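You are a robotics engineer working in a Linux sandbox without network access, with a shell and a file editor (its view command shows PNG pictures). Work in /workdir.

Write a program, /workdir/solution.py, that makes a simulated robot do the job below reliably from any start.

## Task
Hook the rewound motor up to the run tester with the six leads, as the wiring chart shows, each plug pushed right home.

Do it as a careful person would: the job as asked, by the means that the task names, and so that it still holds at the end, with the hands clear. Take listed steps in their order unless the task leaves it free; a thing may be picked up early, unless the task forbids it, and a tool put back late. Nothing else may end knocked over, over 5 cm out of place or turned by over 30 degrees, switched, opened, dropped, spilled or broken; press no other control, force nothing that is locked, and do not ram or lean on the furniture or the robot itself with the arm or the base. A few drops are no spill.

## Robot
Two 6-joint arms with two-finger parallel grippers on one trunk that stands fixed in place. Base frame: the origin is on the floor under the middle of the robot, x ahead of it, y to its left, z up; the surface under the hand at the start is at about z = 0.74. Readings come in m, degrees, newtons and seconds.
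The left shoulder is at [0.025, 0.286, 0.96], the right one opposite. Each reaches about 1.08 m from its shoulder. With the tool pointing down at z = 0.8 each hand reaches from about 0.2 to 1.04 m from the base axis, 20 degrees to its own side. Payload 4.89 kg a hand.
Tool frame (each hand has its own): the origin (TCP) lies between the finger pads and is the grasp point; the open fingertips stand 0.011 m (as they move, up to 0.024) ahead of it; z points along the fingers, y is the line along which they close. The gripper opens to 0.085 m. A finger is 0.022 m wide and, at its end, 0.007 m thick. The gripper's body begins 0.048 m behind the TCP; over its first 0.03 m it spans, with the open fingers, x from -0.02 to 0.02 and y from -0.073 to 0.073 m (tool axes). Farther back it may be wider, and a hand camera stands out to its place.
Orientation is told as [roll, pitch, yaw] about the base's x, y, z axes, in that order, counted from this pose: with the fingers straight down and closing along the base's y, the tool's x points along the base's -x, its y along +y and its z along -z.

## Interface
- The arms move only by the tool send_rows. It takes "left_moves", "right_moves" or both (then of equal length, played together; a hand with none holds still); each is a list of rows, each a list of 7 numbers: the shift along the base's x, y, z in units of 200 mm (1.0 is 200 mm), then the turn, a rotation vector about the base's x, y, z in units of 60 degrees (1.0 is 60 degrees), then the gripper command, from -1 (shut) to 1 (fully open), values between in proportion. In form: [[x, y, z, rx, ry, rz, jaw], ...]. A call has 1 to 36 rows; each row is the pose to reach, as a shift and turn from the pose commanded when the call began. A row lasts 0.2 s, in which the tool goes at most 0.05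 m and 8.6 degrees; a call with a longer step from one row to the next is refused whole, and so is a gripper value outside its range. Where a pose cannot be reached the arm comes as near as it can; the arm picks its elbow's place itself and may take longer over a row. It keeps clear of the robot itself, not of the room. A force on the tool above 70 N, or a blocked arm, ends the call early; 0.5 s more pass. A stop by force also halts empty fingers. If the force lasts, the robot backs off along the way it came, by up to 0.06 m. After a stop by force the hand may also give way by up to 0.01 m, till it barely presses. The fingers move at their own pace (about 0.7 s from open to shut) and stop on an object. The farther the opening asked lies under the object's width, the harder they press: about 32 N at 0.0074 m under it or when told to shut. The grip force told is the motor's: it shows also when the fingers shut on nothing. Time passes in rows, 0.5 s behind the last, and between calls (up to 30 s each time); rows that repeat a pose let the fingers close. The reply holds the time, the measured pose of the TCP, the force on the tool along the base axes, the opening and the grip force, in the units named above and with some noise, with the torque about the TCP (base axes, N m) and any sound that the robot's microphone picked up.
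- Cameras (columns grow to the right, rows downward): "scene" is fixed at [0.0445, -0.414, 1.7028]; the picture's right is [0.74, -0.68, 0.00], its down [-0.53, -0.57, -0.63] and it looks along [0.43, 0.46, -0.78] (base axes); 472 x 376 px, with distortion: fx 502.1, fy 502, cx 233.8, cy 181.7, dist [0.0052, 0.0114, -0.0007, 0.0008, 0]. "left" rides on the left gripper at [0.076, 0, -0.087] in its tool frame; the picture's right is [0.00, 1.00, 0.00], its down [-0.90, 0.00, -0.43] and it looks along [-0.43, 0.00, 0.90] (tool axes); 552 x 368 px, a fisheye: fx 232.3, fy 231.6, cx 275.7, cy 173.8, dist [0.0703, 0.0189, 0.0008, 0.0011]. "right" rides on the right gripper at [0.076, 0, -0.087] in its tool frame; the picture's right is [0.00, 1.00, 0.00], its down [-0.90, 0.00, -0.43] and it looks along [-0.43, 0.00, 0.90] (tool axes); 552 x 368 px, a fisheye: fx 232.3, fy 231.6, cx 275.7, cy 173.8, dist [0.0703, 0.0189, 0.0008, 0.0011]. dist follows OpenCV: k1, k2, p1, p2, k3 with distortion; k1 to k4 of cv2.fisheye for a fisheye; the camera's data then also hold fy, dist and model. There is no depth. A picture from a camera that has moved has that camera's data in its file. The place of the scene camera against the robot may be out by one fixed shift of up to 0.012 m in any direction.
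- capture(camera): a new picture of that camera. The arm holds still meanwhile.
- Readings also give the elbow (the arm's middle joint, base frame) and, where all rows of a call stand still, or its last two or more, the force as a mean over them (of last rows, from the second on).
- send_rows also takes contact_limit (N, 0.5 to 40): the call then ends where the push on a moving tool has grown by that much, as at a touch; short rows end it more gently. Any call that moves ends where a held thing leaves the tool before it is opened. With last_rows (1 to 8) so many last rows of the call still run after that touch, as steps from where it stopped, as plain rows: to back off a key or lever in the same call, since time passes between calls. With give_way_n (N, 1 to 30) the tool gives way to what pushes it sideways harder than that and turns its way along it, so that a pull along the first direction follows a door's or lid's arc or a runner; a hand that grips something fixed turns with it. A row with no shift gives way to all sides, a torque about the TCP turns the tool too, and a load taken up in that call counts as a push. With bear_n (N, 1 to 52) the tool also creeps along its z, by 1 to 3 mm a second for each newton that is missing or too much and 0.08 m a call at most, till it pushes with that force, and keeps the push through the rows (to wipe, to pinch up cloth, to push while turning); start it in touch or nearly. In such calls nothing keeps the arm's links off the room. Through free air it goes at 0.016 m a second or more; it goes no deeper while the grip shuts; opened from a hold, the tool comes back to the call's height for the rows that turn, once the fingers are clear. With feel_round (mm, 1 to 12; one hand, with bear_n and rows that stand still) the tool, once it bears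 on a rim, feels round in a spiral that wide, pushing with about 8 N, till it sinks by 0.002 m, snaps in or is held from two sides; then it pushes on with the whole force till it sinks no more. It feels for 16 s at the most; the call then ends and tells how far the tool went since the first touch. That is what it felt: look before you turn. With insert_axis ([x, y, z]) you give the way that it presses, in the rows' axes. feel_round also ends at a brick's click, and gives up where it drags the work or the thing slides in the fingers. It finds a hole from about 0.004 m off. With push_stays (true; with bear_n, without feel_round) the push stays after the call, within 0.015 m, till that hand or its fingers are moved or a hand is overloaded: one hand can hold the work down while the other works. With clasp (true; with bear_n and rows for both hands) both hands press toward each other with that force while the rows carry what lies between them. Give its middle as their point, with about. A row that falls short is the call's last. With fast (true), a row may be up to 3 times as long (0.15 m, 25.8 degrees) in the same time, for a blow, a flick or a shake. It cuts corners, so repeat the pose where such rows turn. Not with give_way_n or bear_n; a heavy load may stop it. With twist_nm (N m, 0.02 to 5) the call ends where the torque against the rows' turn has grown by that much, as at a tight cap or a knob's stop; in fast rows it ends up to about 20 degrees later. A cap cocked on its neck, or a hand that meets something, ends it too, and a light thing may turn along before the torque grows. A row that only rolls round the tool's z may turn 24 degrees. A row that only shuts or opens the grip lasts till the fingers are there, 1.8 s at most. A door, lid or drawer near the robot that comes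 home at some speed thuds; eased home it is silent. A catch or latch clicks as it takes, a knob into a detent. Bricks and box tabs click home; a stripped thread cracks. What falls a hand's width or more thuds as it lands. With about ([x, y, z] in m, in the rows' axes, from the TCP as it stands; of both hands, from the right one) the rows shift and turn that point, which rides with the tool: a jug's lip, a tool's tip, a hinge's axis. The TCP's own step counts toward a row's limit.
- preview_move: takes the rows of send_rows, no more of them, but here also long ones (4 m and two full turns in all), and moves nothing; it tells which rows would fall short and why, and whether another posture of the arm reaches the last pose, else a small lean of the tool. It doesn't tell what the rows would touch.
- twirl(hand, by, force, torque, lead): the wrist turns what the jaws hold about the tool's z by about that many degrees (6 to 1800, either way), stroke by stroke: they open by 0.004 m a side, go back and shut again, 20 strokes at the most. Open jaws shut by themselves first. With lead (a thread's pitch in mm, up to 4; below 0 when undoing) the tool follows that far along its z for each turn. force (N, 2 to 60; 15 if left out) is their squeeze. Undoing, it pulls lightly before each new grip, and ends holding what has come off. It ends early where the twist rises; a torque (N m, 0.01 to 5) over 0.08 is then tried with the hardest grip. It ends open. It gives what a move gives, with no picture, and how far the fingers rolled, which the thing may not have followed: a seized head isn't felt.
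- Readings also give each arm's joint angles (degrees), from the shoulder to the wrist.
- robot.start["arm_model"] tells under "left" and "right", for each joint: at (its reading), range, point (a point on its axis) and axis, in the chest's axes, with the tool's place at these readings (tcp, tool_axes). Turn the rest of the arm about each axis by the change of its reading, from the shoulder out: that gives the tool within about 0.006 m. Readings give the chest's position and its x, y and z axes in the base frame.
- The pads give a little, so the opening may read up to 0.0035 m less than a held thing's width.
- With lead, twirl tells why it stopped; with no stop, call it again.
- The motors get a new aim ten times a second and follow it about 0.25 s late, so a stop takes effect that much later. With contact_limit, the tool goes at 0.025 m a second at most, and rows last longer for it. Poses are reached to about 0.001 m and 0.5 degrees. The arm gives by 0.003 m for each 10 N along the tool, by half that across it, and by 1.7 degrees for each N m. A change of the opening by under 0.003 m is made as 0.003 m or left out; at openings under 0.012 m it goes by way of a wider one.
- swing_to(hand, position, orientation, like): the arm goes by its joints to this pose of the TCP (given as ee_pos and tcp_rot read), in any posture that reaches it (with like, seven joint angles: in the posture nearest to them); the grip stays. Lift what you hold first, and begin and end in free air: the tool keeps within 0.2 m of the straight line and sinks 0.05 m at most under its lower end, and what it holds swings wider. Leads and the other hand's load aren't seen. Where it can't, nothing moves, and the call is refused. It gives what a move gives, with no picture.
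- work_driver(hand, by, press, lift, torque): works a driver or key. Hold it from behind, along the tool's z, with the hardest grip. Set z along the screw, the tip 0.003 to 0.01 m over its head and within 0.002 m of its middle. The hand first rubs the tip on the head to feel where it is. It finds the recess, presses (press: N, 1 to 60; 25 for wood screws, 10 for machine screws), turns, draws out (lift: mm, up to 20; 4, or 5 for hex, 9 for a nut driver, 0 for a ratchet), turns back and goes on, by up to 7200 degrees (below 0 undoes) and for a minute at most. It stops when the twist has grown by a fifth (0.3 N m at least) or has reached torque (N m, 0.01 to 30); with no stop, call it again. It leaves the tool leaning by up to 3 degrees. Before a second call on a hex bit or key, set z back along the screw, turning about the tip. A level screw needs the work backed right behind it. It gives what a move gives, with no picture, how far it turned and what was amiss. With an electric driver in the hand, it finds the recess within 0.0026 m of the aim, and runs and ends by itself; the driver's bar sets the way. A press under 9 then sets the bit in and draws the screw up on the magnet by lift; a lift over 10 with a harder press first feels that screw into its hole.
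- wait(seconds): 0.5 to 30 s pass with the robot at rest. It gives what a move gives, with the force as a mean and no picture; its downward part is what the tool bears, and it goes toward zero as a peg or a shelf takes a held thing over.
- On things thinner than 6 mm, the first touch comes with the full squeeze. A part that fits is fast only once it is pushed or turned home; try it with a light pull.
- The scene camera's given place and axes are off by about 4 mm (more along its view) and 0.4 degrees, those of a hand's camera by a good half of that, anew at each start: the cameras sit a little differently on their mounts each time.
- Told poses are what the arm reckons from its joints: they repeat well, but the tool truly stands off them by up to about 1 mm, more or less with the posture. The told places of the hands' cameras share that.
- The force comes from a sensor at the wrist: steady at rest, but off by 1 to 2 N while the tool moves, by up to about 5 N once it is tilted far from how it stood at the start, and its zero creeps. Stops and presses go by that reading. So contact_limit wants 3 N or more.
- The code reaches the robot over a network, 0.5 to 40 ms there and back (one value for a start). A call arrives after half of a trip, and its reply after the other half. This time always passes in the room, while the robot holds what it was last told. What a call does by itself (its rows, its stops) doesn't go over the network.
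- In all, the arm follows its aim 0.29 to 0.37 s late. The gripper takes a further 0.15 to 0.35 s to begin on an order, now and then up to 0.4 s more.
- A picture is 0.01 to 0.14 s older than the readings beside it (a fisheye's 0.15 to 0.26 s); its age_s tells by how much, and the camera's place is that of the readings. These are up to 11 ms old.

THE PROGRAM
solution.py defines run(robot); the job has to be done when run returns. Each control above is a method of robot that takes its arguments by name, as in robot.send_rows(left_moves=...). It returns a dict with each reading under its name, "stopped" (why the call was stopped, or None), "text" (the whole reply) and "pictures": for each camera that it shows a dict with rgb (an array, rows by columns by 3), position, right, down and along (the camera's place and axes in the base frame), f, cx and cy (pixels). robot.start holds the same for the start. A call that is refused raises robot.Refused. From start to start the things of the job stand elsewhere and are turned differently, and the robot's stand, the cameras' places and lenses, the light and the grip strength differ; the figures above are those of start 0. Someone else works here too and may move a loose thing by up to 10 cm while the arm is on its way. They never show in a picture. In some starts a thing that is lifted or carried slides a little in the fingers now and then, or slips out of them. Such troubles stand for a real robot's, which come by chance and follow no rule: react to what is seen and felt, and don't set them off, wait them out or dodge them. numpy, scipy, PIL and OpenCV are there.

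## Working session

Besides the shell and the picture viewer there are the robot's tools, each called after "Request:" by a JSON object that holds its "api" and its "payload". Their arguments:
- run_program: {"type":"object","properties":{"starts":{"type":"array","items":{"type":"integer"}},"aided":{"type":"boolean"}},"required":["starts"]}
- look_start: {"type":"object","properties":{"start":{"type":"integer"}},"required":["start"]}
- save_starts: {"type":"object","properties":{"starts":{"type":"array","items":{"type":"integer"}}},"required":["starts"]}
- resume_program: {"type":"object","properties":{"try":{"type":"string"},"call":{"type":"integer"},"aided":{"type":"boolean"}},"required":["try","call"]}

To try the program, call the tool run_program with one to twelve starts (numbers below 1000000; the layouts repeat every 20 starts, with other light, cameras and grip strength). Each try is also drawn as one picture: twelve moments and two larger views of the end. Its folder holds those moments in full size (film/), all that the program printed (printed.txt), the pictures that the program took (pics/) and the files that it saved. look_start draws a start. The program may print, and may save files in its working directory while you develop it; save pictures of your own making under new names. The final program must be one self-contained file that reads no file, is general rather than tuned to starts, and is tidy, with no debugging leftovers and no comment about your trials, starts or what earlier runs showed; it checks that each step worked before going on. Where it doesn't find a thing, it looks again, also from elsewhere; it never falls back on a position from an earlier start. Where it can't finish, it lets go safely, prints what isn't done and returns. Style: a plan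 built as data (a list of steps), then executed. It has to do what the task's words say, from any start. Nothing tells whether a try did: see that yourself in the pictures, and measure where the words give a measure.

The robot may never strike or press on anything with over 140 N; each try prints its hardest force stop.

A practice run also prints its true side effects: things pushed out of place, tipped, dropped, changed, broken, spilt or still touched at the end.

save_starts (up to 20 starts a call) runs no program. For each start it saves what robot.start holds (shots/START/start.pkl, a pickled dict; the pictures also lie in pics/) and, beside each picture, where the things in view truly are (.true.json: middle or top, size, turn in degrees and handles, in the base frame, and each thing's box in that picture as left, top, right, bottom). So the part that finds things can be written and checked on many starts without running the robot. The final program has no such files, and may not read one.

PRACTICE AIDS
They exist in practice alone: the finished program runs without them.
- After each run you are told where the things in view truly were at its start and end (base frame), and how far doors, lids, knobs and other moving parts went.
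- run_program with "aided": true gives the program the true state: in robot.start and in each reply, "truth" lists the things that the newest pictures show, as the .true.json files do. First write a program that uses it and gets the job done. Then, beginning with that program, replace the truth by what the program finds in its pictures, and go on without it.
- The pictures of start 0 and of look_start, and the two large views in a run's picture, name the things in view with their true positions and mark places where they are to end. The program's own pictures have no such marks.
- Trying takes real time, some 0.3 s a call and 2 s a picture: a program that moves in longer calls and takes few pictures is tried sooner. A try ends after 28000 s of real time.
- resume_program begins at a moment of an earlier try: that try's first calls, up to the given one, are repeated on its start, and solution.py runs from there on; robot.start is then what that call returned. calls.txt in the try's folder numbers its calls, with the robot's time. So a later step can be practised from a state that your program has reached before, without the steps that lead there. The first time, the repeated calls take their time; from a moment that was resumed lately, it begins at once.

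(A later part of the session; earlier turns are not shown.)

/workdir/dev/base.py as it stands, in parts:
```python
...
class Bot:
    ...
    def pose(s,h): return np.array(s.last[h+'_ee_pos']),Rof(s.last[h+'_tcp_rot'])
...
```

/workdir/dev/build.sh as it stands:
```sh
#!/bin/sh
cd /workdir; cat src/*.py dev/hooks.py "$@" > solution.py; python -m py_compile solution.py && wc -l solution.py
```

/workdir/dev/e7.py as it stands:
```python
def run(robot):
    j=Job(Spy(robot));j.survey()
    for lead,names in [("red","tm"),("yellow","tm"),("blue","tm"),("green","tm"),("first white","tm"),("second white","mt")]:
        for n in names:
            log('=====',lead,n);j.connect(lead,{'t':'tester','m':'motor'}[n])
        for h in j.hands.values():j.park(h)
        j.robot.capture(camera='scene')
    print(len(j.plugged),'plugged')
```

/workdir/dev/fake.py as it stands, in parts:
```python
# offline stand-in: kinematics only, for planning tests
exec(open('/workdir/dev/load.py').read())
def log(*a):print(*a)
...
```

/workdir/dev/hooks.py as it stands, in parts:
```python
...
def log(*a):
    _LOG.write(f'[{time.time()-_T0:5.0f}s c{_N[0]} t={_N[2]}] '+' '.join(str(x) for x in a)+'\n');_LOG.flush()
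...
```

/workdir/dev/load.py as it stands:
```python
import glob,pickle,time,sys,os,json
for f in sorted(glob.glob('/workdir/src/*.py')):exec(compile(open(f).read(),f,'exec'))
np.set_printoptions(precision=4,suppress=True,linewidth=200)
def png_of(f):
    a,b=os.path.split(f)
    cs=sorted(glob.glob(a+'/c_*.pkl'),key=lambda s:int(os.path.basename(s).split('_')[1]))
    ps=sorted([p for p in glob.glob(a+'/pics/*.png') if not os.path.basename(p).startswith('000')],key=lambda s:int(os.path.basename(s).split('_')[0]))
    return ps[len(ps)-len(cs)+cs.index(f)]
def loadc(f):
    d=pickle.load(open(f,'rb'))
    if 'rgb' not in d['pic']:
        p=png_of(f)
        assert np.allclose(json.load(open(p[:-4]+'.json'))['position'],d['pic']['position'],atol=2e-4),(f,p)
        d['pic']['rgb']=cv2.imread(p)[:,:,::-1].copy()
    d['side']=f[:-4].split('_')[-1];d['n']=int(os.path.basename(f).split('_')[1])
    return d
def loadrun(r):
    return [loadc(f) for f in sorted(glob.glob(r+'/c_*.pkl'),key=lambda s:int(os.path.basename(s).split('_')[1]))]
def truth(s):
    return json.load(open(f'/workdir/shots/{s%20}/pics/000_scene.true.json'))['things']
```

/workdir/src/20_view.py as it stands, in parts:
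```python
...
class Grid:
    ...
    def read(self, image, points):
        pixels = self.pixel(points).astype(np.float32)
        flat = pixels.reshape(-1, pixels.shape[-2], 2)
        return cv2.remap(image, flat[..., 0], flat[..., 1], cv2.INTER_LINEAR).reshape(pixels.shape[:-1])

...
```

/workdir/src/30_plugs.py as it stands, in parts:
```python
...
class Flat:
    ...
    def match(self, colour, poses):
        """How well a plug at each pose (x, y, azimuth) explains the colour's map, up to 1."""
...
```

Request:
{"api": "run_program", "payload": {"starts": [1,3,4,7]}}

```text
start 1: the program ran to its end; ended at 457 s after 261 calls; force stops 0; side effects: none; picture: runs/008_start1/film.png
truly, at the start (base frame, m): red lead middle [0.537, -0.189, 0.742]; red plug middle [0.558, -0.043, 0.746], turned 174.0 degrees; red plug middle [0.597, -0.047, 0.746], turned -14.0 degrees; yellow lead middle [0.479, 0.18, 0.742]; yellow plug middle [0.515, 0.033, 0.746], turned 6.0 degrees; yellow plug middle [0.476, 0.029, 0.746], turned -173.0 degrees; blue lead middle [0.788, -0.326, 0.742]; blue plug middle [0.674, -0.426, 0.746], turned -57.0 degrees; blue plug middle [0.652, -0.393, 0.746], turned 124.0 degrees; green lead middle [0.598, 0.223, 0.742]; green plug middle [0.591, 0.073, 0.746], turned -11.0 degrees; green plug middle [0.551, 0.08, 0.746], turned 170.0 degrees; white lead middle [0.536, -0.231, 0.744]; white plug middle [0.46, -0.098, 0.746], turned -156.0 degrees; white plug middle [0.49, -0.092, 0.746], turned -156.0 degrees; white lead middle [0.765, 0.404, 0.742]
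truly, at the end (base frame, m): red lead middle [0.508, -0.171, 0.742]; red plug middle [0.55, -0.022, 0.746], turned 155.0 degrees; red plug middle [0.578, -0.047, 0.746], turned -44.0 degrees; yellow lead middle [0.463, -0.031, 0.682]; yellow plug middle [0.652, -0.09, 0.792], turned 91.0 degrees; blue lead middle [0.633, -0.148, 0.754]; blue plug middle [0.654, -0.126, 0.792], turned 93.0 degrees; blue plug middle [0.56, -0.116, 0.746], turned 171.0 degrees; green lead middle [0.668, -0.039, 0.831]; green plug middle [0.656, -0.162, 0.792], turned 92.0 degrees; green plug middle [0.648, -0.029, 0.769], turned 147.0 degrees; white lead middle [0.605, -0.038, 0.771]; white plug middle [0.556, -0.184, 0.751], turned -28.0 degrees; white plug middle [0.63, -0.034, 0.766], turned 46.0 degrees; white lead middle [0.592, -0.035, 0.825]; white plug middle [0.588, -0.196, 0.746], turned -42.0 degrees
red tester the plug did not go home
red tester the fingers missed the plug
red motor something is under the fingers
red motor something is under the fingers
yellow motor the plug is not where it was
yellow motor no plug of the lead can be taken
blue tester the plug did not go home
blue motor no plug of the lead can be taken
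blue motor no plug of the lead can be taken
green tester the plug did not go home
green motor no plug of the lead can be taken
green motor no plug of the lead can be taken
first white tester something is under the fingers
first white tester the plug did not go home
first white motor the plug did not go home
first white motor no plug of the lead can be taken
second white tester the plug did not go home
second white tester no plug of the lead can be taken
4 plugged

start 3: the program ran to its end; ended at 434 s after 227 calls; force stops 0; side effects: none; picture: runs/008_start3/film.png
truly, at the start (base frame, m): red lead middle [0.516, -0.193, 0.744]; red plug middle [0.506, -0.071, 0.746], turned -149.0 degrees; red plug middle [0.54, -0.05, 0.746], turned -150.0 degrees; yellow lead middle [0.428, 0.245, 0.742]; yellow plug middle [0.454, 0.096, 0.746], turned 2.0 degrees; yellow plug middle [0.414, 0.094, 0.746], turned -177.0 degrees; blue lead middle [0.587, -0.379, 0.742]; blue plug middle [0.44, -0.412, 0.746], turned -84.0 degrees; blue plug middle [0.437, -0.373, 0.746], turned 86.0 degrees; green lead middle [0.574, 0.176, 0.742]; green plug middle [0.541, 0.029, 0.746], turned -20.0 degrees; green plug middle [0.504, 0.042, 0.746], turned 161.0 degrees; white lead middle [0.541, -0.284, 0.744]; white plug middle [0.434, -0.175, 0.746], turned -146.0 degrees; white plug middle [0.466, -0.154, 0.746], turned -96.0 degrees; white lead middle [0.664, 0.448, 0.742]
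truly, at the end (base frame, m): red lead middle [0.551, -0.127, 0.75]; red plug middle [0.629, -0.041, 0.792], turned -87.0 degrees; red plug middle [0.549, -0.021, 0.746], turned -118.0 degrees; yellow lead middle [0.427, -0.022, 0.692]; yellow plug middle [0.626, -0.077, 0.792], turned 83.0 degrees; blue lead middle [0.575, -0.175, 0.751]; blue plug middle [0.561, -0.087, 0.746], turned -98.0 degrees; blue plug middle [0.623, -0.113, 0.792], turned -100.0 degrees; green lead middle [0.472, -0.046, 0.744]; green plug middle [0.637, 0.004, 0.746], turned 98.0 degrees; green plug middle [0.591, -0.149, 0.749], turned -143.0 degrees; white lead middle [0.527, -0.276, 0.747]; white plug middle [0.422, -0.165, 0.746], turned 31.0 degrees; white plug middle [0.574, -0.158, 0.752], turned -79.0 degrees; white lead middle [0.632, 0.117, 0.802]; white plug middle [0.511, -0.004, 0.749], turned 50.0 degrees
red motor the fingers missed the plug
red motor the fingers missed the plug
yellow motor the plug is not where it was
yellow motor no plug of the lead can be taken
blue tester the plug did not go home
blue motor no plug of the lead can be taken
blue motor no plug of the lead can be taken
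green tester something is under the fingers
green tester the plug did not go home
green motor the plug is not where it was
green motor no plug of the lead can be taken
first white tester the plug did not go home
first white tester no clear way for the left hand
first white motor no clear way for the left hand
first white motor no clear way for the left hand
second white tester the left hand did not arrive: stopped in row 22 (left hand): the held thing left the tool; the commanded pose is now the measured one
second white tester no plug of the lead can be taken
4 plugged

start 4: the program ran to its end; ended at 460 s after 251 calls; force stops 0; side effects: none; picture: runs/008_start4/film.png
truly, at the start (base frame, m): red lead middle [0.509, -0.188, 0.742]; red plug middle [0.496, -0.038, 0.746], turned 177.0 degrees; red plug middle [0.536, -0.04, 0.746], turned -2.0 degrees; yellow lead middle [0.54, 0.387, 0.742]; yellow plug middle [0.558, 0.237, 0.746], turned -1.0 degrees; yellow plug middle [0.518, 0.237, 0.746], turned -180.0 degrees; blue lead middle [0.713, -0.33, 0.742]; blue plug middle [0.568, -0.286, 0.746], turned -115.0 degrees; blue plug middle [0.585, -0.249, 0.746], turned 66.0 degrees; green lead middle [0.492, 0.217, 0.742]; green plug middle [0.545, 0.075, 0.746], turned 13.0 degrees; green plug middle [0.506, 0.067, 0.746], turned -166.0 degrees; white lead middle [0.458, -0.012, 0.742]; white plug middle [0.41, 0.125, 0.746], turned -156.0 degrees; white plug middle [0.447, 0.141, 0.746], turned 25.0 degrees; white lead middle [0.727, 0.544, 0.742]
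truly, at the end (base frame, m): red lead middle [0.57, 0.046, 0.844]; red plug middle [0.617, 0.206, 0.902], turned 6.0 degrees; red plug middle [0.602, 0.053, 0.792], turned 84.0 degrees; yellow lead middle [0.626, -0.012, 0.853]; yellow plug middle [0.599, 0.017, 0.792], turned -90.0 degrees; yellow plug middle [0.661, 0.164, 0.898], turned 24.0 degrees; blue lead middle [0.558, -0.033, 0.752]; blue plug middle [0.507, -0.007, 0.746], turned -170.0 degrees; blue plug middle [0.521, -0.021, 0.746], turned -172.0 degrees; green lead middle [0.397, -0.055, 0.742]; green plug middle [0.545, -0.07, 0.746], turned -95.0 degrees; green plug middle [0.547, -0.05, 0.746], turned -87.0 degrees; white lead middle [0.412, -0.059, 0.744]; white plug middle [0.54, -0.099, 0.747], turned 116.0 degrees; white plug middle [0.565, -0.074, 0.757], turned -116.0 degrees; white lead middle [0.738, 0.235, 0.792]
yellow motor the plug did not go home
yellow motor no plug of the lead can be taken
blue tester the plug did not go home
blue tester the plug did not go home
blue motor no plug of the lead can be taken
blue motor no plug of the lead can be taken
green tester the plug did not go home
green tester the plug did not go home
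green motor no plug of the lead can be taken
green motor no plug of the lead can be taken
first white tester the plug did not go home
first white tester the plug did not go home
first white motor no plug of the lead can be taken
first white motor no plug of the lead can be taken
second white motor the plug did not go home
second white motor the plug is not where it was
second white tester no plug of the lead can be taken
second white tester no plug of the lead can be taken
3 plugged

start 7: the program ran to its end; ended at 476 s after 267 calls; force stops 0; side effects: none; picture: runs/008_start7/film.png
truly, at the start (base frame, m): red lead middle [0.421, -0.33, 0.742]; red plug middle [0.437, -0.189, 0.746], turned -178.0 degrees; red plug middle [0.477, -0.187, 0.746], turned 4.0 degrees; yellow lead middle [0.343, 0.251, 0.742]; yellow plug middle [0.346, 0.103, 0.746], turned -7.0 degrees; yellow plug middle [0.305, 0.102, 0.746], turned -92.0 degrees; blue lead middle [0.596, -0.341, 0.742]; blue plug middle [0.452, -0.388, 0.746], turned -80.0 degrees; blue plug middle [0.445, -0.348, 0.746], turned 101.0 degrees; green lead middle [0.392, 0.171, 0.742]; green plug middle [0.407, 0.017, 0.746], turned 1.0 degrees; green plug middle [0.368, 0.027, 0.746], turned 1.0 degrees; white lead middle [0.365, -0.242, 0.742]; white plug middle [0.329, -0.1, 0.746], turned -162.0 degrees; white plug middle [0.367, -0.088, 0.746], turned 19.0 degrees; white lead middle [0.633, 0.397, 0.742]
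truly, at the end (base frame, m): red lead middle [0.487, -0.075, 0.817]; red plug middle [0.632, -0.127, 0.792], turned 109.0 degrees; red plug middle [0.489, -0.026, 0.902], turned 33.0 degrees; yellow lead middle [0.506, -0.104, 0.817]; yellow plug middle [0.531, -0.026, 0.902], turned 72.0 degrees; yellow plug middle [0.646, -0.16, 0.792], turned 110.0 degrees; blue lead middle [0.622, -0.111, 0.861]; blue plug middle [0.659, -0.193, 0.792], turned 99.0 degrees; blue plug middle [0.573, -0.025, 0.903], turned -59.0 degrees; green lead middle [0.574, -0.081, 0.851]; green plug middle [0.489, 0.02, 0.902], turned 14.0 degrees; green plug middle [0.672, -0.227, 0.792], turned 109.0 degrees; white lead middle [0.353, -0.256, 0.742]; white plug middle [0.327, -0.098, 0.746], turned -165.0 degrees; white plug middle [0.494, -0.162, 0.746], turned 138.0 degrees; white lead middle [0.468, -0.059, 0.831]
first white tester the plug did not go home
first white tester no plug of the lead can be taken
first white motor no plug of the lead can be taken
first white motor no plug of the lead can be taken
second white tester the plug did not go home
second white tester no plug of the lead can be taken
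9 plugged
```

```bash
cd /workdir && grep -v "cap \|send L[0-9]* p\|send R[0-9]* p" runs/008_start1/log.txt | cut -c1-200 | head -70; grep -n "contact_limit\|bear_n" runs/008_start1/log.txt | head -12 | cut -c1-420
```

```text
[   46s c24 t=42.8] mounts {'left': array([-0.0006, -0.0003, -0.    , -0.0015,  0.0067, -0.0012]), 'right': array([-0.0013, -0.0038, -0.002 , -0.0107,  0.0052,  0.0059])} {'motor': array([ 0.7142,  0.
[   54s c24 t=42.8] loose {'red': [(array([ 0.5948, -0.0497]), 74, 0.95), (array([ 0.5567, -0.0466]), 85, 0.96)], 'yellow': [(array([0.4752, 0.0334]), -85, 0.94), (array([0.5147, 0.0371]), -85, 0.95)]
[   54s c24 t=42.8] ===== red t
[   61s c26 t=52.8] grasp left 0.57 Plug(colour='red', centre=array([ 0.5948, -0.0507,  0.746 ]), azimuth=np.float64(75.0), score=0.9705112782374423) 45 0 0 (np.float32(0.0), 0)
[   66s c29 t=58.4] touch 0.5
[   87s c35 t=65.9] recheck tester 6 6 [0.2619 0.4842 0.1   ]
[   94s c37 t=67.7]    tip [-5.8365  0.4481 -0.0941]
[  100s c38 t=69.7]    tip [ 5.219  -0.1415 -0.0838]
[  100s c38 t=69.7]    tip [ 5.219  -0.1415 -0.0838]
[  100s c38 t=69.7]    tip [ 5.219  -0.1415 -0.0838]
[  104s c39 t=71.3]    tip [10.6202 -0.281  -0.1122]
[  104s c39 t=71.3]    tip [10.6202 -0.281  -0.1122]
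[  109s c40 t=73.0]    tip [12.4997 -0.5652 -0.033 ]
[  109s c40 t=73.0] home False 0.0124996733849736
[  115s c42 t=74.7] SETBACK red tester the plug did not go home
[  122s c45 t=80.1] grasp left 5.05 Plug(colour='red', centre=array([ 0.5783, -0.0187,  0.746 ]), azimuth=np.float64(63.75), score=0.7799620419118208) 45 -30 0 (np.float32(0.41933593), 0)
[  128s c48 t=86.5] touch -0.1
[  146s c52 t=95.6] SETBACK red tester the fingers missed the plug
[  146s c52 t=95.6] ===== red m
[  149s c54 t=98.2] grasp left 2.42 Plug(colour='red', centre=array([ 0.5848, -0.0159,  0.746 ]), azimuth=np.float64(44.25), score=0.9180693956555723) 45 -10 0 (np.float32(0.2236914), 0)
[  154s c57 t=103.7] touch 4.2
[  157s c58 t=104.8] SETBACK red motor something is under the fingers
[  160s c60 t=107.2] grasp left 2.22 Plug(colour='red', centre=array([ 0.5847, -0.0162,  0.746 ]), azimuth=np.float64(45.0), score=0.9482710236939575) 45 0 -0.002 (np.float32(0.23041016), -0.002)
[  168s c63 t=112.9] touch 5.4
[  170s c64 t=114.0] SETBACK red motor something is under the fingers
[  173s c66 t=118.4] ===== yellow t
[  179s c68 t=123.7] grasp right 0.7 Plug(colour='yellow', centre=array([0.5134, 0.0361, 0.746 ]), azimuth=np.float64(-84.0), score=0.9652078562122156) 45 0 0 (np.float32(0.0), 0)
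[  183s c71 t=129.3] touch 0.1
[  203s c77 t=137.4] recheck tester 6 6 [ 0.1048 -0.4906 -0.1282]
[  210s c79 t=139.2]    tip [-5.8724 -0.3313 -0.1001]
[  216s c80 t=140.8]    tip [ 2.0919  0.2897 -0.1106]
[  250s c81 t=152.7]    tip [13.4072 -0.2021 -0.1263]
[  250s c81 t=152.7]    tip [13.4072 -0.2021 -0.1263]
[  253s c82 t=154.0]    tip [17.1026 -0.3633 -0.6279]
[  253s c82 t=154.0] home True 0.017102559414522833
[  259s c86 t=157.7] ===== yellow m
[  263s c88 t=161.5] SETBACK yellow motor the plug is not where it was
[  263s c88 t=161.5] SETBACK yellow motor no plug of the lead can be taken
[  267s c90 t=166.5] ===== blue t
[  271s c92 t=170.7] grasp right 0.8 Plug(colour='blue', centre=array([ 0.6525, -0.3909,  0.746 ]), azimuth=np.float64(-146.25), score=0.973095284186573) 45 0 0 (np.float32(0.0), 0)
[  276s c95 t=176.6] touch 0.1
[  301s c101 t=186.3] recheck tester 6 6 [0.0129 0.3381 0.077 ]
[  307s c103 t=188.1]    tip [-6.2092 -0.7641 -0.3566]
[  314s c104 t=190.0]    tip [ 5.4381  0.0042 -0.9566]
[  314s c104 t=190.0]    tip [ 5.4381  0.0042 -0.9566]
[  314s c104 t=190.0]    tip [ 5.4381  0.0042 -0.9566]
[  318s c105 t=191.5]    tip [ 9.0695 -0.1536 -0.3088]
[  318s c105 t=191.5]    tip [ 9.0695 -0.1536 -0.3088]
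[  323s c106 t=193.3]    tip [10.2648 -0.1053 -0.564 ]
[  323s c106 t=193.3] home False 0.010264775587407802
[  330s c108 t=195.0] SETBACK blue tester the plug did not go home
[  338s c111 t=202.1] grasp right 0.31 Plug(colour='blue', centre=array([ 0.6242, -0.5027,  0.746 ]), azimuth=np.float64(-79.5), score=0.9653038007504802) 45 0 0 (np.float32(0.0), 0)
[  343s c114 t=208.6] touch 0.0
[  360s c120 t=216.3] recheck tester 6 6 [ 0.0907 -0.0951 -0.0391]
[  366s c122 t=218.1]    tip [-6.141  -0.136  -0.3247]
[  370s c123 t=219.7]    tip [-0.8283 -0.0527 -0.339 ]
[  388s c124 t=225.6]    tip [10.9496  0.0589  1.3713]
[  388s c124 t=225.6]    tip [10.9496  0.0589  1.3713]
[  392s c125 t=227.0]    tip [12.4575  0.3043  0.8462]
[  392s c125 t=227.0]    tip [12.4575  0.3043  0.8462]
[  396s c126 t=228.6]    tip [16.3711  0.3554  0.5263]
[  396s c126 t=228.6] home True 0.01637108214346368
[  402s c130 t=232.2] ===== blue m
[  402s c130 t=232.2] SETBACK blue motor no plug of the lead can be taken
[  402s c130 t=232.2] SETBACK blue motor no plug of the lead can be taken
[  406s c132 t=237.7] ===== green t
[  411s c134 t=243.4] grasp right 0.82 Plug(colour='green', centre=array([0.5494, 0.0836, 0.746 ]), azimuth=np.float64(-101.25), score=0.9699708097279304) 45 0 0 (np.float32(0.0), 0)
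[  416s c137 t=249.1] touch 0.2
[  444s c143 t=258.3] recheck tester 6 6 [0.3676 0.4011 0.0639]
[  451s c145 t=260.1]    tip [-5.3551  0.7344  0.0571]
33:[   66s c29 t=58.4]   send L7 p=[0.5911, -0.0654, 0.7649] r=[0.1, 44.8, -104.9] F=[-0.3, 0.3, -0.1] o=0.0209 {'contact_limit': 4} ["stopped in row 7 (left hand): the force on the tool changed by as much as was asked; the commanded pose now lies on the row's line, as far along as the tool got"]
45:[  100s c38 t=69.7]   send L5 p=[0.6198, -0.0582, 0.8097] r=[-13.8, 44.2, 172.8] F=[-3.8, -0.5, -0.6] o=0.0119 {'contact_limit': 7} ["stopped in row 5 (left hand): the force on the tool changed by as much as was asked; the commanded pose now lies on the row's line, as far along as the tool got"]
49:[  104s c39 t=71.3]   send L6 p=[0.6253, -0.0581, 0.8099] r=[-13.8, 43.9, 172.8] F=[-1.6, 0.3, 0.8] o=0.0119 {'contact_limit': 16} ["stopped in row 6 (left hand): the force on the tool changed by as much as was asked; the commanded pose now lies on the row's line, as far along as the tool got"]
52:[  109s c40 t=73.0]   send L5 p=[0.6272, -0.0583, 0.81] r=[-14.2, 43.8, 172.4] F=[-2.0, -0.3, 0.4] o=0.0119 {'contact_limit': 26} ["stopped in row 5 (left hand): the force on the tool changed by as much as was asked; the commanded pose now lies on the row's line, as far along as the tool got"]
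64:[  128s c48 t=86.5]   send L7 p=[0.5678, -0.0278, 0.7643] r=[0.0, 45.3, -145.8] F=[-2.0, 1.0, 0.9] o=0.0304 {'contact_limit': 4} ["stopped in row 7 (left hand): the force on the tool changed by as much as was asked; the commanded pose now lies on the row's line, as far along as the tool got"]
77:[  154s c57 t=103.7]   send L7 p=[0.5729, -0.0253, 0.7686] r=[0.1, 45.2, -145.9] F=[-2.0, 0.1, 1.6] o=0.0235 {'contact_limit': 4} ["stopped in row 6 (left hand): the force on the tool changed by as much as was asked; the commanded pose now lies on the row's line, as far along as the tool got"]
86:[  168s c63 t=112.9]   send L7 p=[0.5728, -0.0252, 0.7698] r=[0.2, 44.9, -134.6] F=[-1.4, 0.5, 0.7] o=0.0209 {'contact_limit': 4} ["stopped in row 7 (left hand): the force on the tool changed by as much as was asked; the commanded pose now lies on the row's line, as far along as the tool got"]
98:[  183s c71 t=129.3]   send R7 p=[0.5118, 0.051, 0.7645] r=[-0.1, 45.1, 96.0] F=[-0.3, 0.4, -0.2] o=0.0215 {'contact_limit': 4} ["stopped in row 7 (right hand): the force on the tool changed by as much as was asked; the commanded pose now lies on the row's line, as far along as the tool go"]
110:[  216s c80 t=140.8]   send R5 p=[0.6186, -0.0946, 0.8097] r=[-13.6, 44.2, 173.3] F=[-0.7, 2.4, -0.1] o=0.0119 {'contact_limit': 7} ["stopped in row 5 (right hand): the force on the tool changed by as much as was asked; the commanded pose now lies on the row's line, as far along as the tool go"]
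112:[  250s c81 t=152.7]   send R2 p=[0.631, -0.093, 0.8124] r=[-8.2, 41.4, 176.6] F=[-2.3, 2.5, -0.5] o=0.0119 {'bear_n': 12, 'feel_round': 5} ['the right tool went since the first touch: [0.0039, 0.0009, 0.0023]', 'stopped in row 2 (right hand): it sank and bears again, or is held from two sides; the commanded pose is now the measured one']
115:[  253s c82 t=154.0]   send R3 p=[0.6349, -0.093, 0.8123] r=[-7.9, 40.9, 176.9] F=[-17.1, 0.2, 1.3] o=0.0119 {'contact_limit': 16} ['heard: snap']
135:[  276s c95 t=176.6]   send R7 p=[0.67, -0.3826, 0.7645] r=[0.0, 45.7, 33.9] F=[0.7, -1.3, 1.9] o=0.0215 {'contact_limit': 4} ["stopped in row 7 (right hand): the force on the tool changed by as much as was asked; the commanded pose now lies on the row's line, as far along as the tool go"]
```

View /workdir/runs/008_start7/film.png

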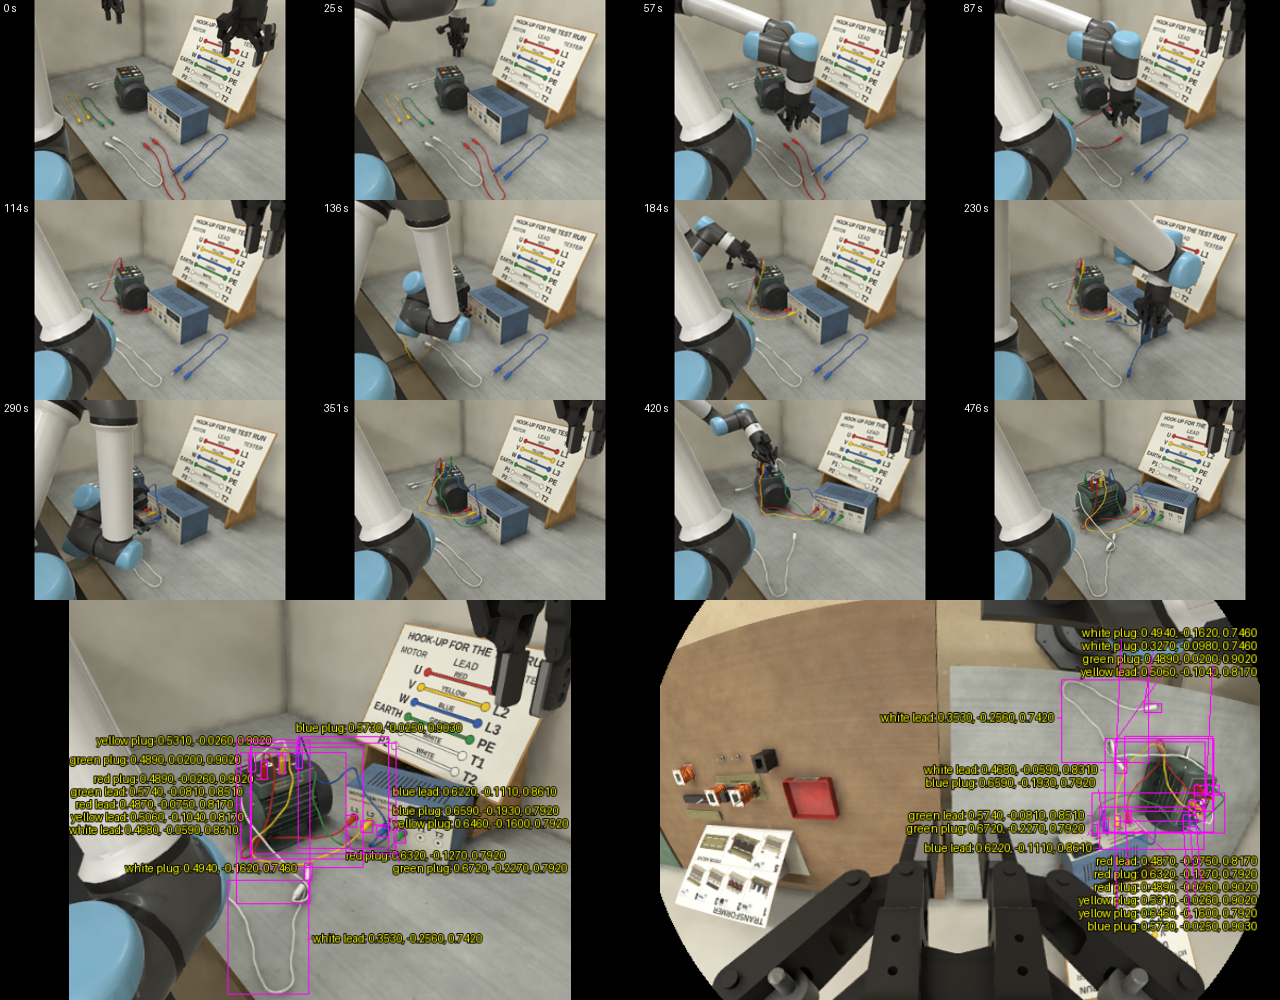

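```bash
cd /workdir && cat > dev/lg.py <<'EOF'
# compact log view: lg.py run from to
import sys,re
a,b=int(sys.argv[2]),int(sys.argv[3]);prev=None
for l in open(f'/workdir/runs/{sys.argv[1]}/log.txt'):
    m=re.match(r'\[ *\d+s c(\d+) t=([\d.]+)\] +(.*)',l)
    if not m or not a<=int(m[1])<=b:continue
    x=m[3]
    x=re.sub(r'np\.float\d+\(([^)]*)\)',r'\1',x);x=re.sub(r'; the commanded pose[^"\']*','',x)
    x=x.replace('the force on the tool changed by as much as was asked','LIMIT').replace('stopped in row','row').replace('contact_limit','cl').replace('array','').replace(', ',' ').replace('send ','')
    x=re.sub(r'(\d\.\d{4})\d+',r'\1',x);x=re.sub(r' \((left|right) hand\)','',x)
    if x!=prev:print(m[1],x[:230])
    prev=x
EOF
grep -n "=====" runs/008_start7/log.txt | tail -3; python dev/lg.py 008_start7 222 262
```

```text
327:[  818s c222 t=392.2] ===== first white m
332:[  822s c224 t=398.0] ===== second white m
365:[  951s c245 t=429.8] ===== second white t
222 L1 p=[0.4697 -0.197 0.8099] r=[-13.8 44.4 166.0] F=[0.3 0.5 0.7] o=0.0203  
222 SETBACK first white tester no plug of the lead can be taken
222 ===== first white m
222 SETBACK first white motor no plug of the lead can be taken
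223 L25 p=[0.3602 0.3603 1.2398] r=[-0.1 0.1 0.1] F=[-0.1 -0.6 -0.7] o=0.0203  
224 cap scene
224 ===== second white m
225 L13 p=[0.5424 0.4111 0.8749] r=[0.0 12.0 3.5] F=[-0.4 -0.5 -0.6] o=0.0203  
226 cap left
226 grasp left 1.37 Plug(colour='white' centre=([0.4854 0.4067 0.746 ]) azimuth=-176.25 score=0.9458) 45 0 0 (0.0 0)
227 L5 p=[0.4999 0.4079 0.8246] r=[-0.2 45.0 3.6] F=[-0.9 1.1 -1.4] o=0.0203  
228 L4 p=[0.5001 0.4081 0.7801] r=[-0.2 44.9 3.6] F=[-1.0 0.8 -1.4] o=0.0203  
229 L7 p=[0.5002 0.408 0.7651] r=[-0.2 44.9 3.6] F=[-0.8 0.9 -0.2] o=0.0203 {'cl': 4} ["row 7: LIMIT's line as far along as the tool got"]
229 touch 0.7
230 L1 p=[0.5003 0.4081 0.766] r=[-0.2 44.9 3.6] F=[-1.3 1.0 -1.4] o=0.0203  
231 L1 p=[0.5003 0.4081 0.766] r=[-0.2 44.9 3.6] F=[-1.3 1.1 -1.1] o=0.012  
232 cap left
233 L5 p=[0.5002 0.408 0.8258] r=[-0.2 44.9 3.6] F=[-1.2 0.8 -2.0] o=0.012  
234 L24 p=[0.5756 0.102 1.0112] r=[-0.3 -44.9 -82.4] F=[-0.1 -0.5 -1.6] o=0.012  
235 cap left
235 recheck motor 2 2 [ 0.5727 -0.5202 -0.0107]
236 L7 p=[0.5762 0.1019 0.9418] r=[-0.3 -44.9 -82.4] F=[-0.1 -0.7 -1.3] o=0.012  
237 cap left
237 tip [-0.0287  0.1729  5.4283]
238 L5 p=[0.5765 0.1026 0.9356] r=[-0.3 -44.9 -82.4] F=[0.0 -0.5 -2.0] o=0.012 {'cl': 7} ["row 5: LIMIT's line as far along as the tool got"]
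238 tip [ 0.0446  0.9309 -0.7717]
239 L2 p=[0.5768 0.1026 0.9254] r=[-0.7 -45.5 -81.5] F=[-1.2 -0.2 -2.1] o=0.012 {'bear_n': 12 'feel_round': 5} ['the left tool went since the first touch: [0.0005 0.0001 -0.0062]' 'row 2: it sank and bears again or is held from two si
239 tip [  0.5238   0.5901 -10.7681]
240 L4 p=[0.5766 0.103 0.9235] r=[-0.8 -45.8 -81.5] F=[-0.4 -0.1 -1.8] o=0.012 {'cl': 16} ["row 4: LIMIT's line as far along as the tool got"]
240 tip [  0.2437   0.6667 -12.5648]
241 L4 p=[0.5767 0.1031 0.9198] r=[-0.7 -46.1 -81.5] F=[-6.8 1.3 16.7] o=0.012 {'cl': 26} ['heard: snap']
241 tip [  0.4826   0.6173 -16.1617]
241 home True 0.0161
242 cap left
243 L1 p=[0.5766 0.103 0.9201] r=[-0.7 -45.9 -81.5] F=[0.4 -1.6 0.0] o=0.0203  
244 L6 p=[0.5702 0.1521 0.961] r=[-1.2 -45.5 -81.1] F=[-0.2 -1.0 -2.4] o=0.0203  
245 cap left
245 ===== second white t
246 L19 p=[0.5439 0.3696 0.8681] r=[0.1 12.6 3.9] F=[-0.3 0.1 -0.6] o=0.0203  
247 cap left
247 grasp left 1.82 Plug(colour='white' centre=([0.4894 0.3184 0.746 ]) azimuth=132.0 score=0.9437) 35 20 0 (0.0 0)
248 L6 p=[0.4977 0.3114 0.8177] r=[0.0 35.7 -28.1] F=[-0.9 1.2 0.0] o=0.0276  
249 L4 p=[0.4978 0.3113 0.7739] r=[0.0 35.7 -28.0] F=[-1.1 0.7 -0.2] o=0.0276  
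250 L7 p=[0.4976 0.3112 0.7658] r=[0.0 35.7 -28.0] F=[-1.0 0.7 0.4] o=0.0276 {'cl': 4} ["row 5: LIMIT's line as far along as the tool got"]
250 touch 0.2
251 L1 p=[0.4979 0.3113 0.767] r=[0.0 35.6 -28.0] F=[-1.3 0.8 -0.3] o=0.0276  
252 L1 p=[0.4979 0.3113 0.767] r=[0.0 35.6 -28.0] F=[-1.4 0.8 -0.1] o=0.012  
253 cap left
254 L4 p=[0.4976 0.3112 0.8266] r=[0.0 35.7 -28.0] F=[-1.3 1.1 -1.1] o=0.012  
255 L28 p=[0.4517 -0.23 0.8118] r=[-12.9 34.3 169.1] F=[-1.0 12.6 4.5] o=0.012  
256 cap left
256 recheck tester 0 0 [0. 0. 0.]
257 L5 p=[0.4944 -0.2338 0.8122] r=[-13.0 34.3 169.1] F=[-4.5 13.9 5.1] o=0.012  
258 cap left
258 tip [-7.2856  2.6194  1.2905]
259 L6 p=[0.5014 -0.2332 0.8129] r=[-13.5 34.3 169.1] F=[-1.4 5.0 1.9] o=0.012 {'cl': 7} ["row 6: LIMIT's line as far along as the tool got"]
259 tip [-0.3521  4.0649  2.0563]
260 L2 p=[0.5582 -0.2084 0.8235] r=[-16.3 33.6 170.7] F=[-5.8 6.5 2.4] o=0.012 {'bear_n': 12 'feel_round': 5} ['the left tool went since the first touch: [0.0503 0.0239 0.0093]']
260 tip [54.0119 35.9519 12.5906]
261 L11 p=[0.5294 -0.2068 0.8233] r=[-16.1 33.6 171.1] F=[-0.1 0.8 1.0] o=0.012 {'cl': 16} 
261 tip [25.1278 35.6095 12.3583]
262 L1 p=[0.5283 -0.2063 0.8237] r=[-16.1 33.6 171.1] F=[0.3 0.5 0.8] o=0.012 {'cl': 26} 
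262 tip [23.9945 36.0287 12.7583]
262 home False 0.0239
```

```bash
cd /workdir && for s in 1 3 4 7; do echo S$s; python dev/lg.py 008_start$s 0 999 | awk '/=====/{printf "\n%s: ", $3 $4 $5} /recheck/{p=1; printf "rc%s ", $0 ~ /motor/ ? "M":"T"} p&&/ tip /{gsub(/[\[\]]/,""); printf "(%.1f %.1f %.1f) ", $3,$4,$5} p&&/cl.: [0-9]+/{match($0,/cl.: [0-9]+/); printf "%s ", substr($0,RSTART+5,RLENGTH-5) "N"} /feel_round/{printf "FEEL "} /snap/{printf "SNAP "} / home /{printf "%s c%s | ", $3, $1; p=0}' | grep rc; done
```

```text
S1
redt: rcT (-5.8 0.4 -0.1) 7N (5.2 -0.1 -0.1) 16N (10.6 -0.3 -0.1) 26N (12.5 -0.6 -0.0) False c40 | 
yellowt: rcT (-5.9 -0.3 -0.1) 7N (2.1 0.3 -0.1) FEEL (13.4 -0.2 -0.1) 16N SNAP (17.1 -0.4 -0.6) True c82 | 
bluet: rcT (-6.2 -0.8 -0.4) 7N (5.4 0.0 -1.0) 16N (9.1 -0.2 -0.3) 26N (10.3 -0.1 -0.6) False c106 | rcT (-6.1 -0.1 -0.3) 7N (-0.8 -0.1 -0.3) FEEL (10.9 0.1 1.4) 16N (12.5 0.3 0.8) 26N SNAP (16.4 0.4 0.5) True c126 | 
greent: rcT (-5.4 0.7 0.1) 7N (4.2 0.3 -0.5) 16N (9.4 0.3 -0.7) 26N (12.4 -0.0 -0.3) False c148 | rcT (-6.2 0.1 0.2) 7N (5.8 -0.5 -0.2) 16N (10.5 -0.5 -0.3) 26N SNAP (15.5 -0.8 0.4) True c168 | 
firstwhitet: rcT (-6.3 -0.1 0.2) 7N (2.9 -0.0 0.1) FEEL (12.8 0.0 0.6) 16N (13.5 -0.3 0.1) 26N (13.7 -0.2 -0.1) False c197 | 
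firstwhitem: rcM (0.2 0.1 6.3) 7N (0.3 -0.3 -3.1) FEEL (0.8 -0.5 -8.4) 16N (1.2 -0.9 -8.4) 26N (1.3 -1.5 -10.8) False c217 | 
secondwhitem: rcM (-0.5 0.2 5.2) 7N (-0.7 0.5 -5.6) 16N SNAP (-0.5 0.4 -16.2) True c237 | 
secondwhitet: rcT (-6.9 7.0 2.2) 7N (0.6 10.2 2.7) FEEL (0.8 16.3 7.0) False c256 | 
S3
redt: rcT (-5.7 0.5 -0.2) 7N (-2.9 0.4 -0.8) FEEL (9.1 0.4 2.0) 16N (9.7 0.4 1.7) 26N SNAP (15.6 0.3 0.2) True c41 | 
yellowt: rcT (-6.4 0.2 -0.2) 7N (-0.9 -0.3 -0.0) FEEL (9.6 0.6 -1.2) 16N SNAP (13.8 0.7 -0.8) True c81 | 
bluet: rcT (-5.8 0.5 0.1) 7N (1.1 0.3 0.1) FEEL (10.8 1.3 -1.9) 16N (11.8 1.2 -2.5) 26N (15.0 1.0 -2.0) False c106 | rcT (-6.5 0.1 -0.7) 7N (-2.0 0.0 -0.2) FEEL (10.0 0.7 0.7) 16N (13.2 0.8 0.8) 26N SNAP (15.3 1.0 0.5) True c126 | 
greent: rcT (-6.0 0.6 0.2) 7N (3.9 0.5 -0.2) FEEL (9.2 -0.3 1.4) 16N (12.0 0.2 1.8) 26N (12.5 0.2 1.4) False c155 | 
firstwhitet: rcT (-6.2 -0.7 -0.5) 7N (4.9 -0.6 -1.1) 16N (9.5 0.0 -0.7) 26N (11.2 -0.2 -0.7) False c180 | 
secondwhitem: rcM (-0.1 -0.2 5.8) 7N (-0.1 -0.4 0.3) FEEL (-0.5 1.3 -12.1) 16N (-0.4 1.1 -14.1) 26N SNAP (-0.4 0.6 -16.3) True c210 | 
S4
redt: rcT (-6.1 0.1 -0.2) 7N (6.3 -0.0 -0.5) 16N (10.5 -0.1 -0.2) 26N SNAP (17.0 -0.3 -0.6) True c40 | 
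redm: rcM (0.3 0.8 6.1) 7N (-0.4 0.2 -5.3) 16N SNAP (-0.5 -0.1 -17.9) True c59 | 
yellowt: rcT (-6.4 0.6 3.4) 7N (-6.4 0.3 3.8) FEEL (6.2 -1.9 1.3) 16N (7.6 -1.5 0.9) 26N SNAP (16.0 -1.1 -0.3) True c83 | 
yellowm: rcM (-0.4 0.0 6.3) 7N (-0.2 0.1 -1.3) FEEL (1.0 -1.4 -3.9) False c103 | 
bluet: rcT (-6.3 0.1 -0.1) 7N (7.4 0.2 -0.4) 16N (12.2 0.1 -0.2) 26N (16.4 0.1 -0.1) False c124 | rcT (-5.6 0.2 -0.3) 7N (5.1 0.5 -0.8) 16N (10.9 -0.0 -0.5) 26N (16.4 -0.0 -0.8) False c143 | 
greent: rcT (-6.5 0.3 0.0) 7N (-3.2 0.5 -0.6) FEEL (9.6 0.1 2.5) 16N (10.5 0.4 1.6) 26N (15.0 0.3 0.6) False c165 | rcT (-6.3 -0.3 -0.6) 7N (-1.9 0.6 -0.8) FEEL (10.4 0.2 -1.3) 16N (12.8 -0.1 -1.4) 26N (15.5 0.4 -2.1) False c185 | 
firstwhitet: rcT (-5.6 4.4 0.9) 7N (-0.3 5.6 1.4) FEEL (0.5 15.5 3.6) False c205 | rcT (-6.6 -0.5 0.6) 7N (6.2 -0.4 0.1) 16N (12.6 -0.8 0.2) 26N (15.0 -0.5 -0.4) False c224 | 
secondwhitem: rcM (-0.2 -0.2 6.1) 7N (0.1 -0.6 -0.7) FEEL (-4.5 -3.5 -3.5) False c244 | 
S7
redt: rcT (-6.6 -0.2 -0.2) 7N (-1.1 -0.2 -0.0) FEEL (11.7 -0.1 1.9) 16N SNAP (14.8 -0.2 1.4) True c44 | 
redm: rcM (-0.1 0.3 5.6) 7N (-0.1 0.7 -6.1) 16N SNAP (0.1 1.0 -12.9) True c63 | 
yellowt: rcT (-6.2 0.2 -0.1) 7N (-0.0 0.0 -0.5) FEEL (13.8 1.9 -1.3) 16N SNAP (17.2 1.8 -1.2) True c85 | 
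yellowm: rcM (-0.1 -0.1 6.1) 7N (0.2 -0.1 -0.2) FEEL (0.8 -0.1 -10.1) 16N (0.9 -0.1 -11.4) 26N SNAP (1.3 0.0 -15.7) True c107 | 
bluet: rcT (-6.5 -0.4 0.2) 7N (-0.6 -1.1 -0.7) FEEL (11.5 2.2 0.0) 16N (12.5 2.0 -0.2) 26N SNAP (17.0 2.0 0.1) True c130 | 
bluem: rcM (-0.6 -0.1 6.3) 7N (0.1 -0.3 0.2) FEEL (-0.1 0.2 -11.8) 16N (0.3 0.1 -13.1) 26N SNAP (0.4 0.1 -15.9) True c152 | 
greent: rcT (-6.1 -0.5 -0.1) 7N (0.4 -0.9 0.0) FEEL (13.7 1.4 -1.0) 16N SNAP (17.5 1.5 -0.5) True c174 | 
greenm: rcM (-0.3 -0.1 5.5) 7N (-0.2 -0.1 -0.1) FEEL (0.7 1.3 -13.1) 16N (0.9 1.3 -13.2) 26N SNAP (0.9 0.4 -18.2) True c196 | 
firstwhitet: rcT (-6.7 0.3 -0.1) 7N (0.2 0.3 -0.7) FEEL (80.6 -1.3 2.2) 16N (21.8 -1.0 2.2) 26N (24.7 -0.8 2.5) False c219 | 
secondwhitem: rcM (-0.0 0.2 5.4) 7N (0.0 0.9 -0.8) FEEL (0.5 0.6 -10.8) 16N (0.2 0.7 -12.6) 26N SNAP (0.5 0.6 -16.2) True c241 | 
secondwhitet: rcT (-7.3 2.6 1.3) 7N (-0.4 4.1 2.1) FEEL (54.0 36.0 12.6) 16N (25.1 35.6 12.4) 26N (24.0 36.0 12.8) False c262 | 
```

```bash
cd /workdir && for s in 1 3 4 7; do echo S$s $(python dev/lg.py 008_start$s 0 999 | grep "recheck tester" | awk '{gsub(/[\[\]]/,""); printf "c%s:%s(%.1f,%.1f,%.1f) ", $1,$5,$6,$7,$8}'); done; python dev/lg.py 008_start4 120 125;  python dev/lg.py 008_start4 141 143; python dev/lg.py 008_start4 36 40; python dev/lg.py 008_start4 57 59
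cat > dev/pm.py <<'EOF'
# montage of program pictures: pm.py cols scale [crop=x0,y0,x1,y1] run:n,n,n ...
exec(open('/workdir/dev/load.py').read())
cols=int(sys.argv[1]);sc=float(sys.argv[2]);ims=[];crop=None
for a in sys.argv[3:]:
    if a.startswith('crop='):crop=[int(v) for v in a[5:].split(',')];continue
    r,ns=a.split(':')
    for n in ns.split(','):
        f=glob.glob(f'/workdir/runs/{r}/c_{int(n):03d}_*.pkl')[0];im=loadc(f)['pic']['rgb'][:,:,::-1]
        c=np.zeros((376,552,3),np.uint8);c[:im.shape[0],:im.shape[1]]=im
        if crop:c=c[crop[1]:crop[3],crop[0]:crop[2]]
        c=cv2.resize(c,None,fx=sc,fy=sc,interpolation=cv2.INTER_CUBIC)
        cv2.putText(c,r[4:].replace('start','s')+' c'+n,(5,16),0,.5,(255,0,255),2);ims.append(c)
while len(ims)%cols: ims.append(ims[0]*0)
cv2.imwrite('/workdir/tmp/m.png',np.vstack([np.hstack(ims[i:i+cols]) for i in range(0,len(ims),cols)]))
EOF
python dev/pm.py 6 2.5 crop=216,110,336,250 008_start1:32,37,41,103,107,218 008_start4:121,125,140,144,41,60
```

```text
S1 c35:6(0.3,0.5,0.1) c77:6(0.1,-0.5,-0.1) c101:6(0.0,0.3,0.1) c120:6(0.1,-0.1,-0.0) c143:6(0.4,0.4,0.1) c163:6(-0.0,-0.1,-0.0) c191:6(-0.1,-0.4,-0.1) c252:3(0.5,-0.1,-0.1)
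S3 c35:6(-0.3,0.1,-0.0) c76:6(0.3,0.1,-0.0) c100:6(0.2,-0.2,-0.0) c120:6(-0.1,-0.0,-0.0) c149:6(0.6,0.1,-0.0) c175:6(-0.5,0.1,0.1)
S4 c35:6(0.2,-0.1,0.1) c77:5(0.2,0.0,-0.0) c119:6(-0.5,-0.6,-0.1) c138:6(0.2,0.0,-0.0) c159:6(0.0,0.1,0.0) c179:6(0.2,0.1,-0.0) c201:6(0.2,0.0,0.1) c219:6(-0.3,0.2,0.0)
S7 c39:6(-0.2,0.2,-0.1) c80:6(-0.5,-1.2,0.1) c124:6(-0.2,0.2,0.0) c169:5(0.2,0.2,-0.0) c213:6(1.2,1.0,-0.0) c256:0(0.0,0.0,0.0)
120 R5 p=[0.5547 -0.0179 0.8097] r=[-14.0 44.2 165.3] F=[-2.0 -0.5 -1.2] o=0.012  
121 cap right
121 tip [-6.265   0.14   -0.0566]
122 R5 p=[0.5684 -0.019 0.8094] r=[-13.9 44.1 165.3] F=[-6.1 -0.5 -0.1] o=0.012 {'cl': 7} 
122 tip [ 7.4464  0.2146 -0.4464]
123 R5 p=[0.5732 -0.0196 0.8099] r=[-13.9 43.8 165.3] F=[0.4 -0.8 -1.3] o=0.012 {'cl': 16} ["row 4: LIMIT's line as far along as the tool go"]
123 tip [12.1831  0.0687 -0.1745]
124 R5 p=[0.5775 -0.02 0.8103] r=[-13.5 43.5 165.7] F=[-16.9 -2.3 1.2] o=0.0115 {'cl': 26} 
124 tip [16.3791  0.0773 -0.0563]
124 home False 0.0163
125 cap right
141 R5 p=[0.5707 -0.019 0.8104] r=[-12.1 34.0 168.1] F=[-1.9 -0.7 -1.4] o=0.012 {'cl': 7} ["row 5: LIMIT's line as far along as the tool go"]
141 tip [ 5.0532  0.5344 -0.8294]
142 R6 p=[0.5765 -0.0201 0.8108] r=[-12.0 33.9 168.2] F=[-1.4 -1.0 -1.0] o=0.012 {'cl': 16} ["row 5: LIMIT's line as far along as the tool go"]
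142 tip [10.8879 -0.0274 -0.5106]
143 R5 p=[0.5821 -0.0206 0.8107] r=[-11.8 33.7 168.4] F=[2.0 -0.6 -1.5] o=0.0115 {'cl': 26} ["row 5: LIMIT's line as far along as the tool go"]
143 tip [16.427  -0.0042 -0.7725]
143 home False 0.0164
36 L5 p=[0.5615 0.0543 0.8096] r=[-13.9 44.2 165.4] F=[0.9 -0.1 1.1] o=0.012  
37 cap left
37 tip [-6.1402  0.0903 -0.1703]
38 L5 p=[0.574 0.053 0.8095] r=[-14.0 43.9 165.4] F=[-4.7 0.6 1.7] o=0.012 {'cl': 7} 
38 tip [ 6.3279 -0.007  -0.4848]
39 L6 p=[0.5781 0.0526 0.8096] r=[-13.9 44.2 165.4] F=[3.6 -1.2 1.8] o=0.012 {'cl': 16} ["row 4: LIMIT's line as far along as the tool got"]
39 tip [10.5451 -0.1376 -0.1703]
40 L5 p=[0.5847 0.0518 0.8097] r=[-13.9 43.5 165.4] F=[-15.2 0.5 4.0] o=0.012 {'cl': 26} ['heard: snap']
40 tip [16.9606 -0.3132 -0.6021]
40 home True 0.0169
57 cap left
57 tip [0.2674 0.8111 6.1291]
58 L5 p=[0.6482 0.2656 0.9309] r=[0.4 -45.3 -39.2] F=[1.3 0.0 7.2] o=0.0115 {'cl': 7} 
58 tip [-0.3845  0.2428 -5.3375]
59 L6 p=[0.6484 0.2654 0.9184] r=[-0.1 -45.2 -38.9] F=[-2.0 -0.2 -7.1] o=0.0115 {'cl': 16} ['heard: snap' "row 6: LIMIT's line as far along as the tool got"]
59 tip [ -0.5035  -0.1197 -17.8719]
59 home True 0.0178
```

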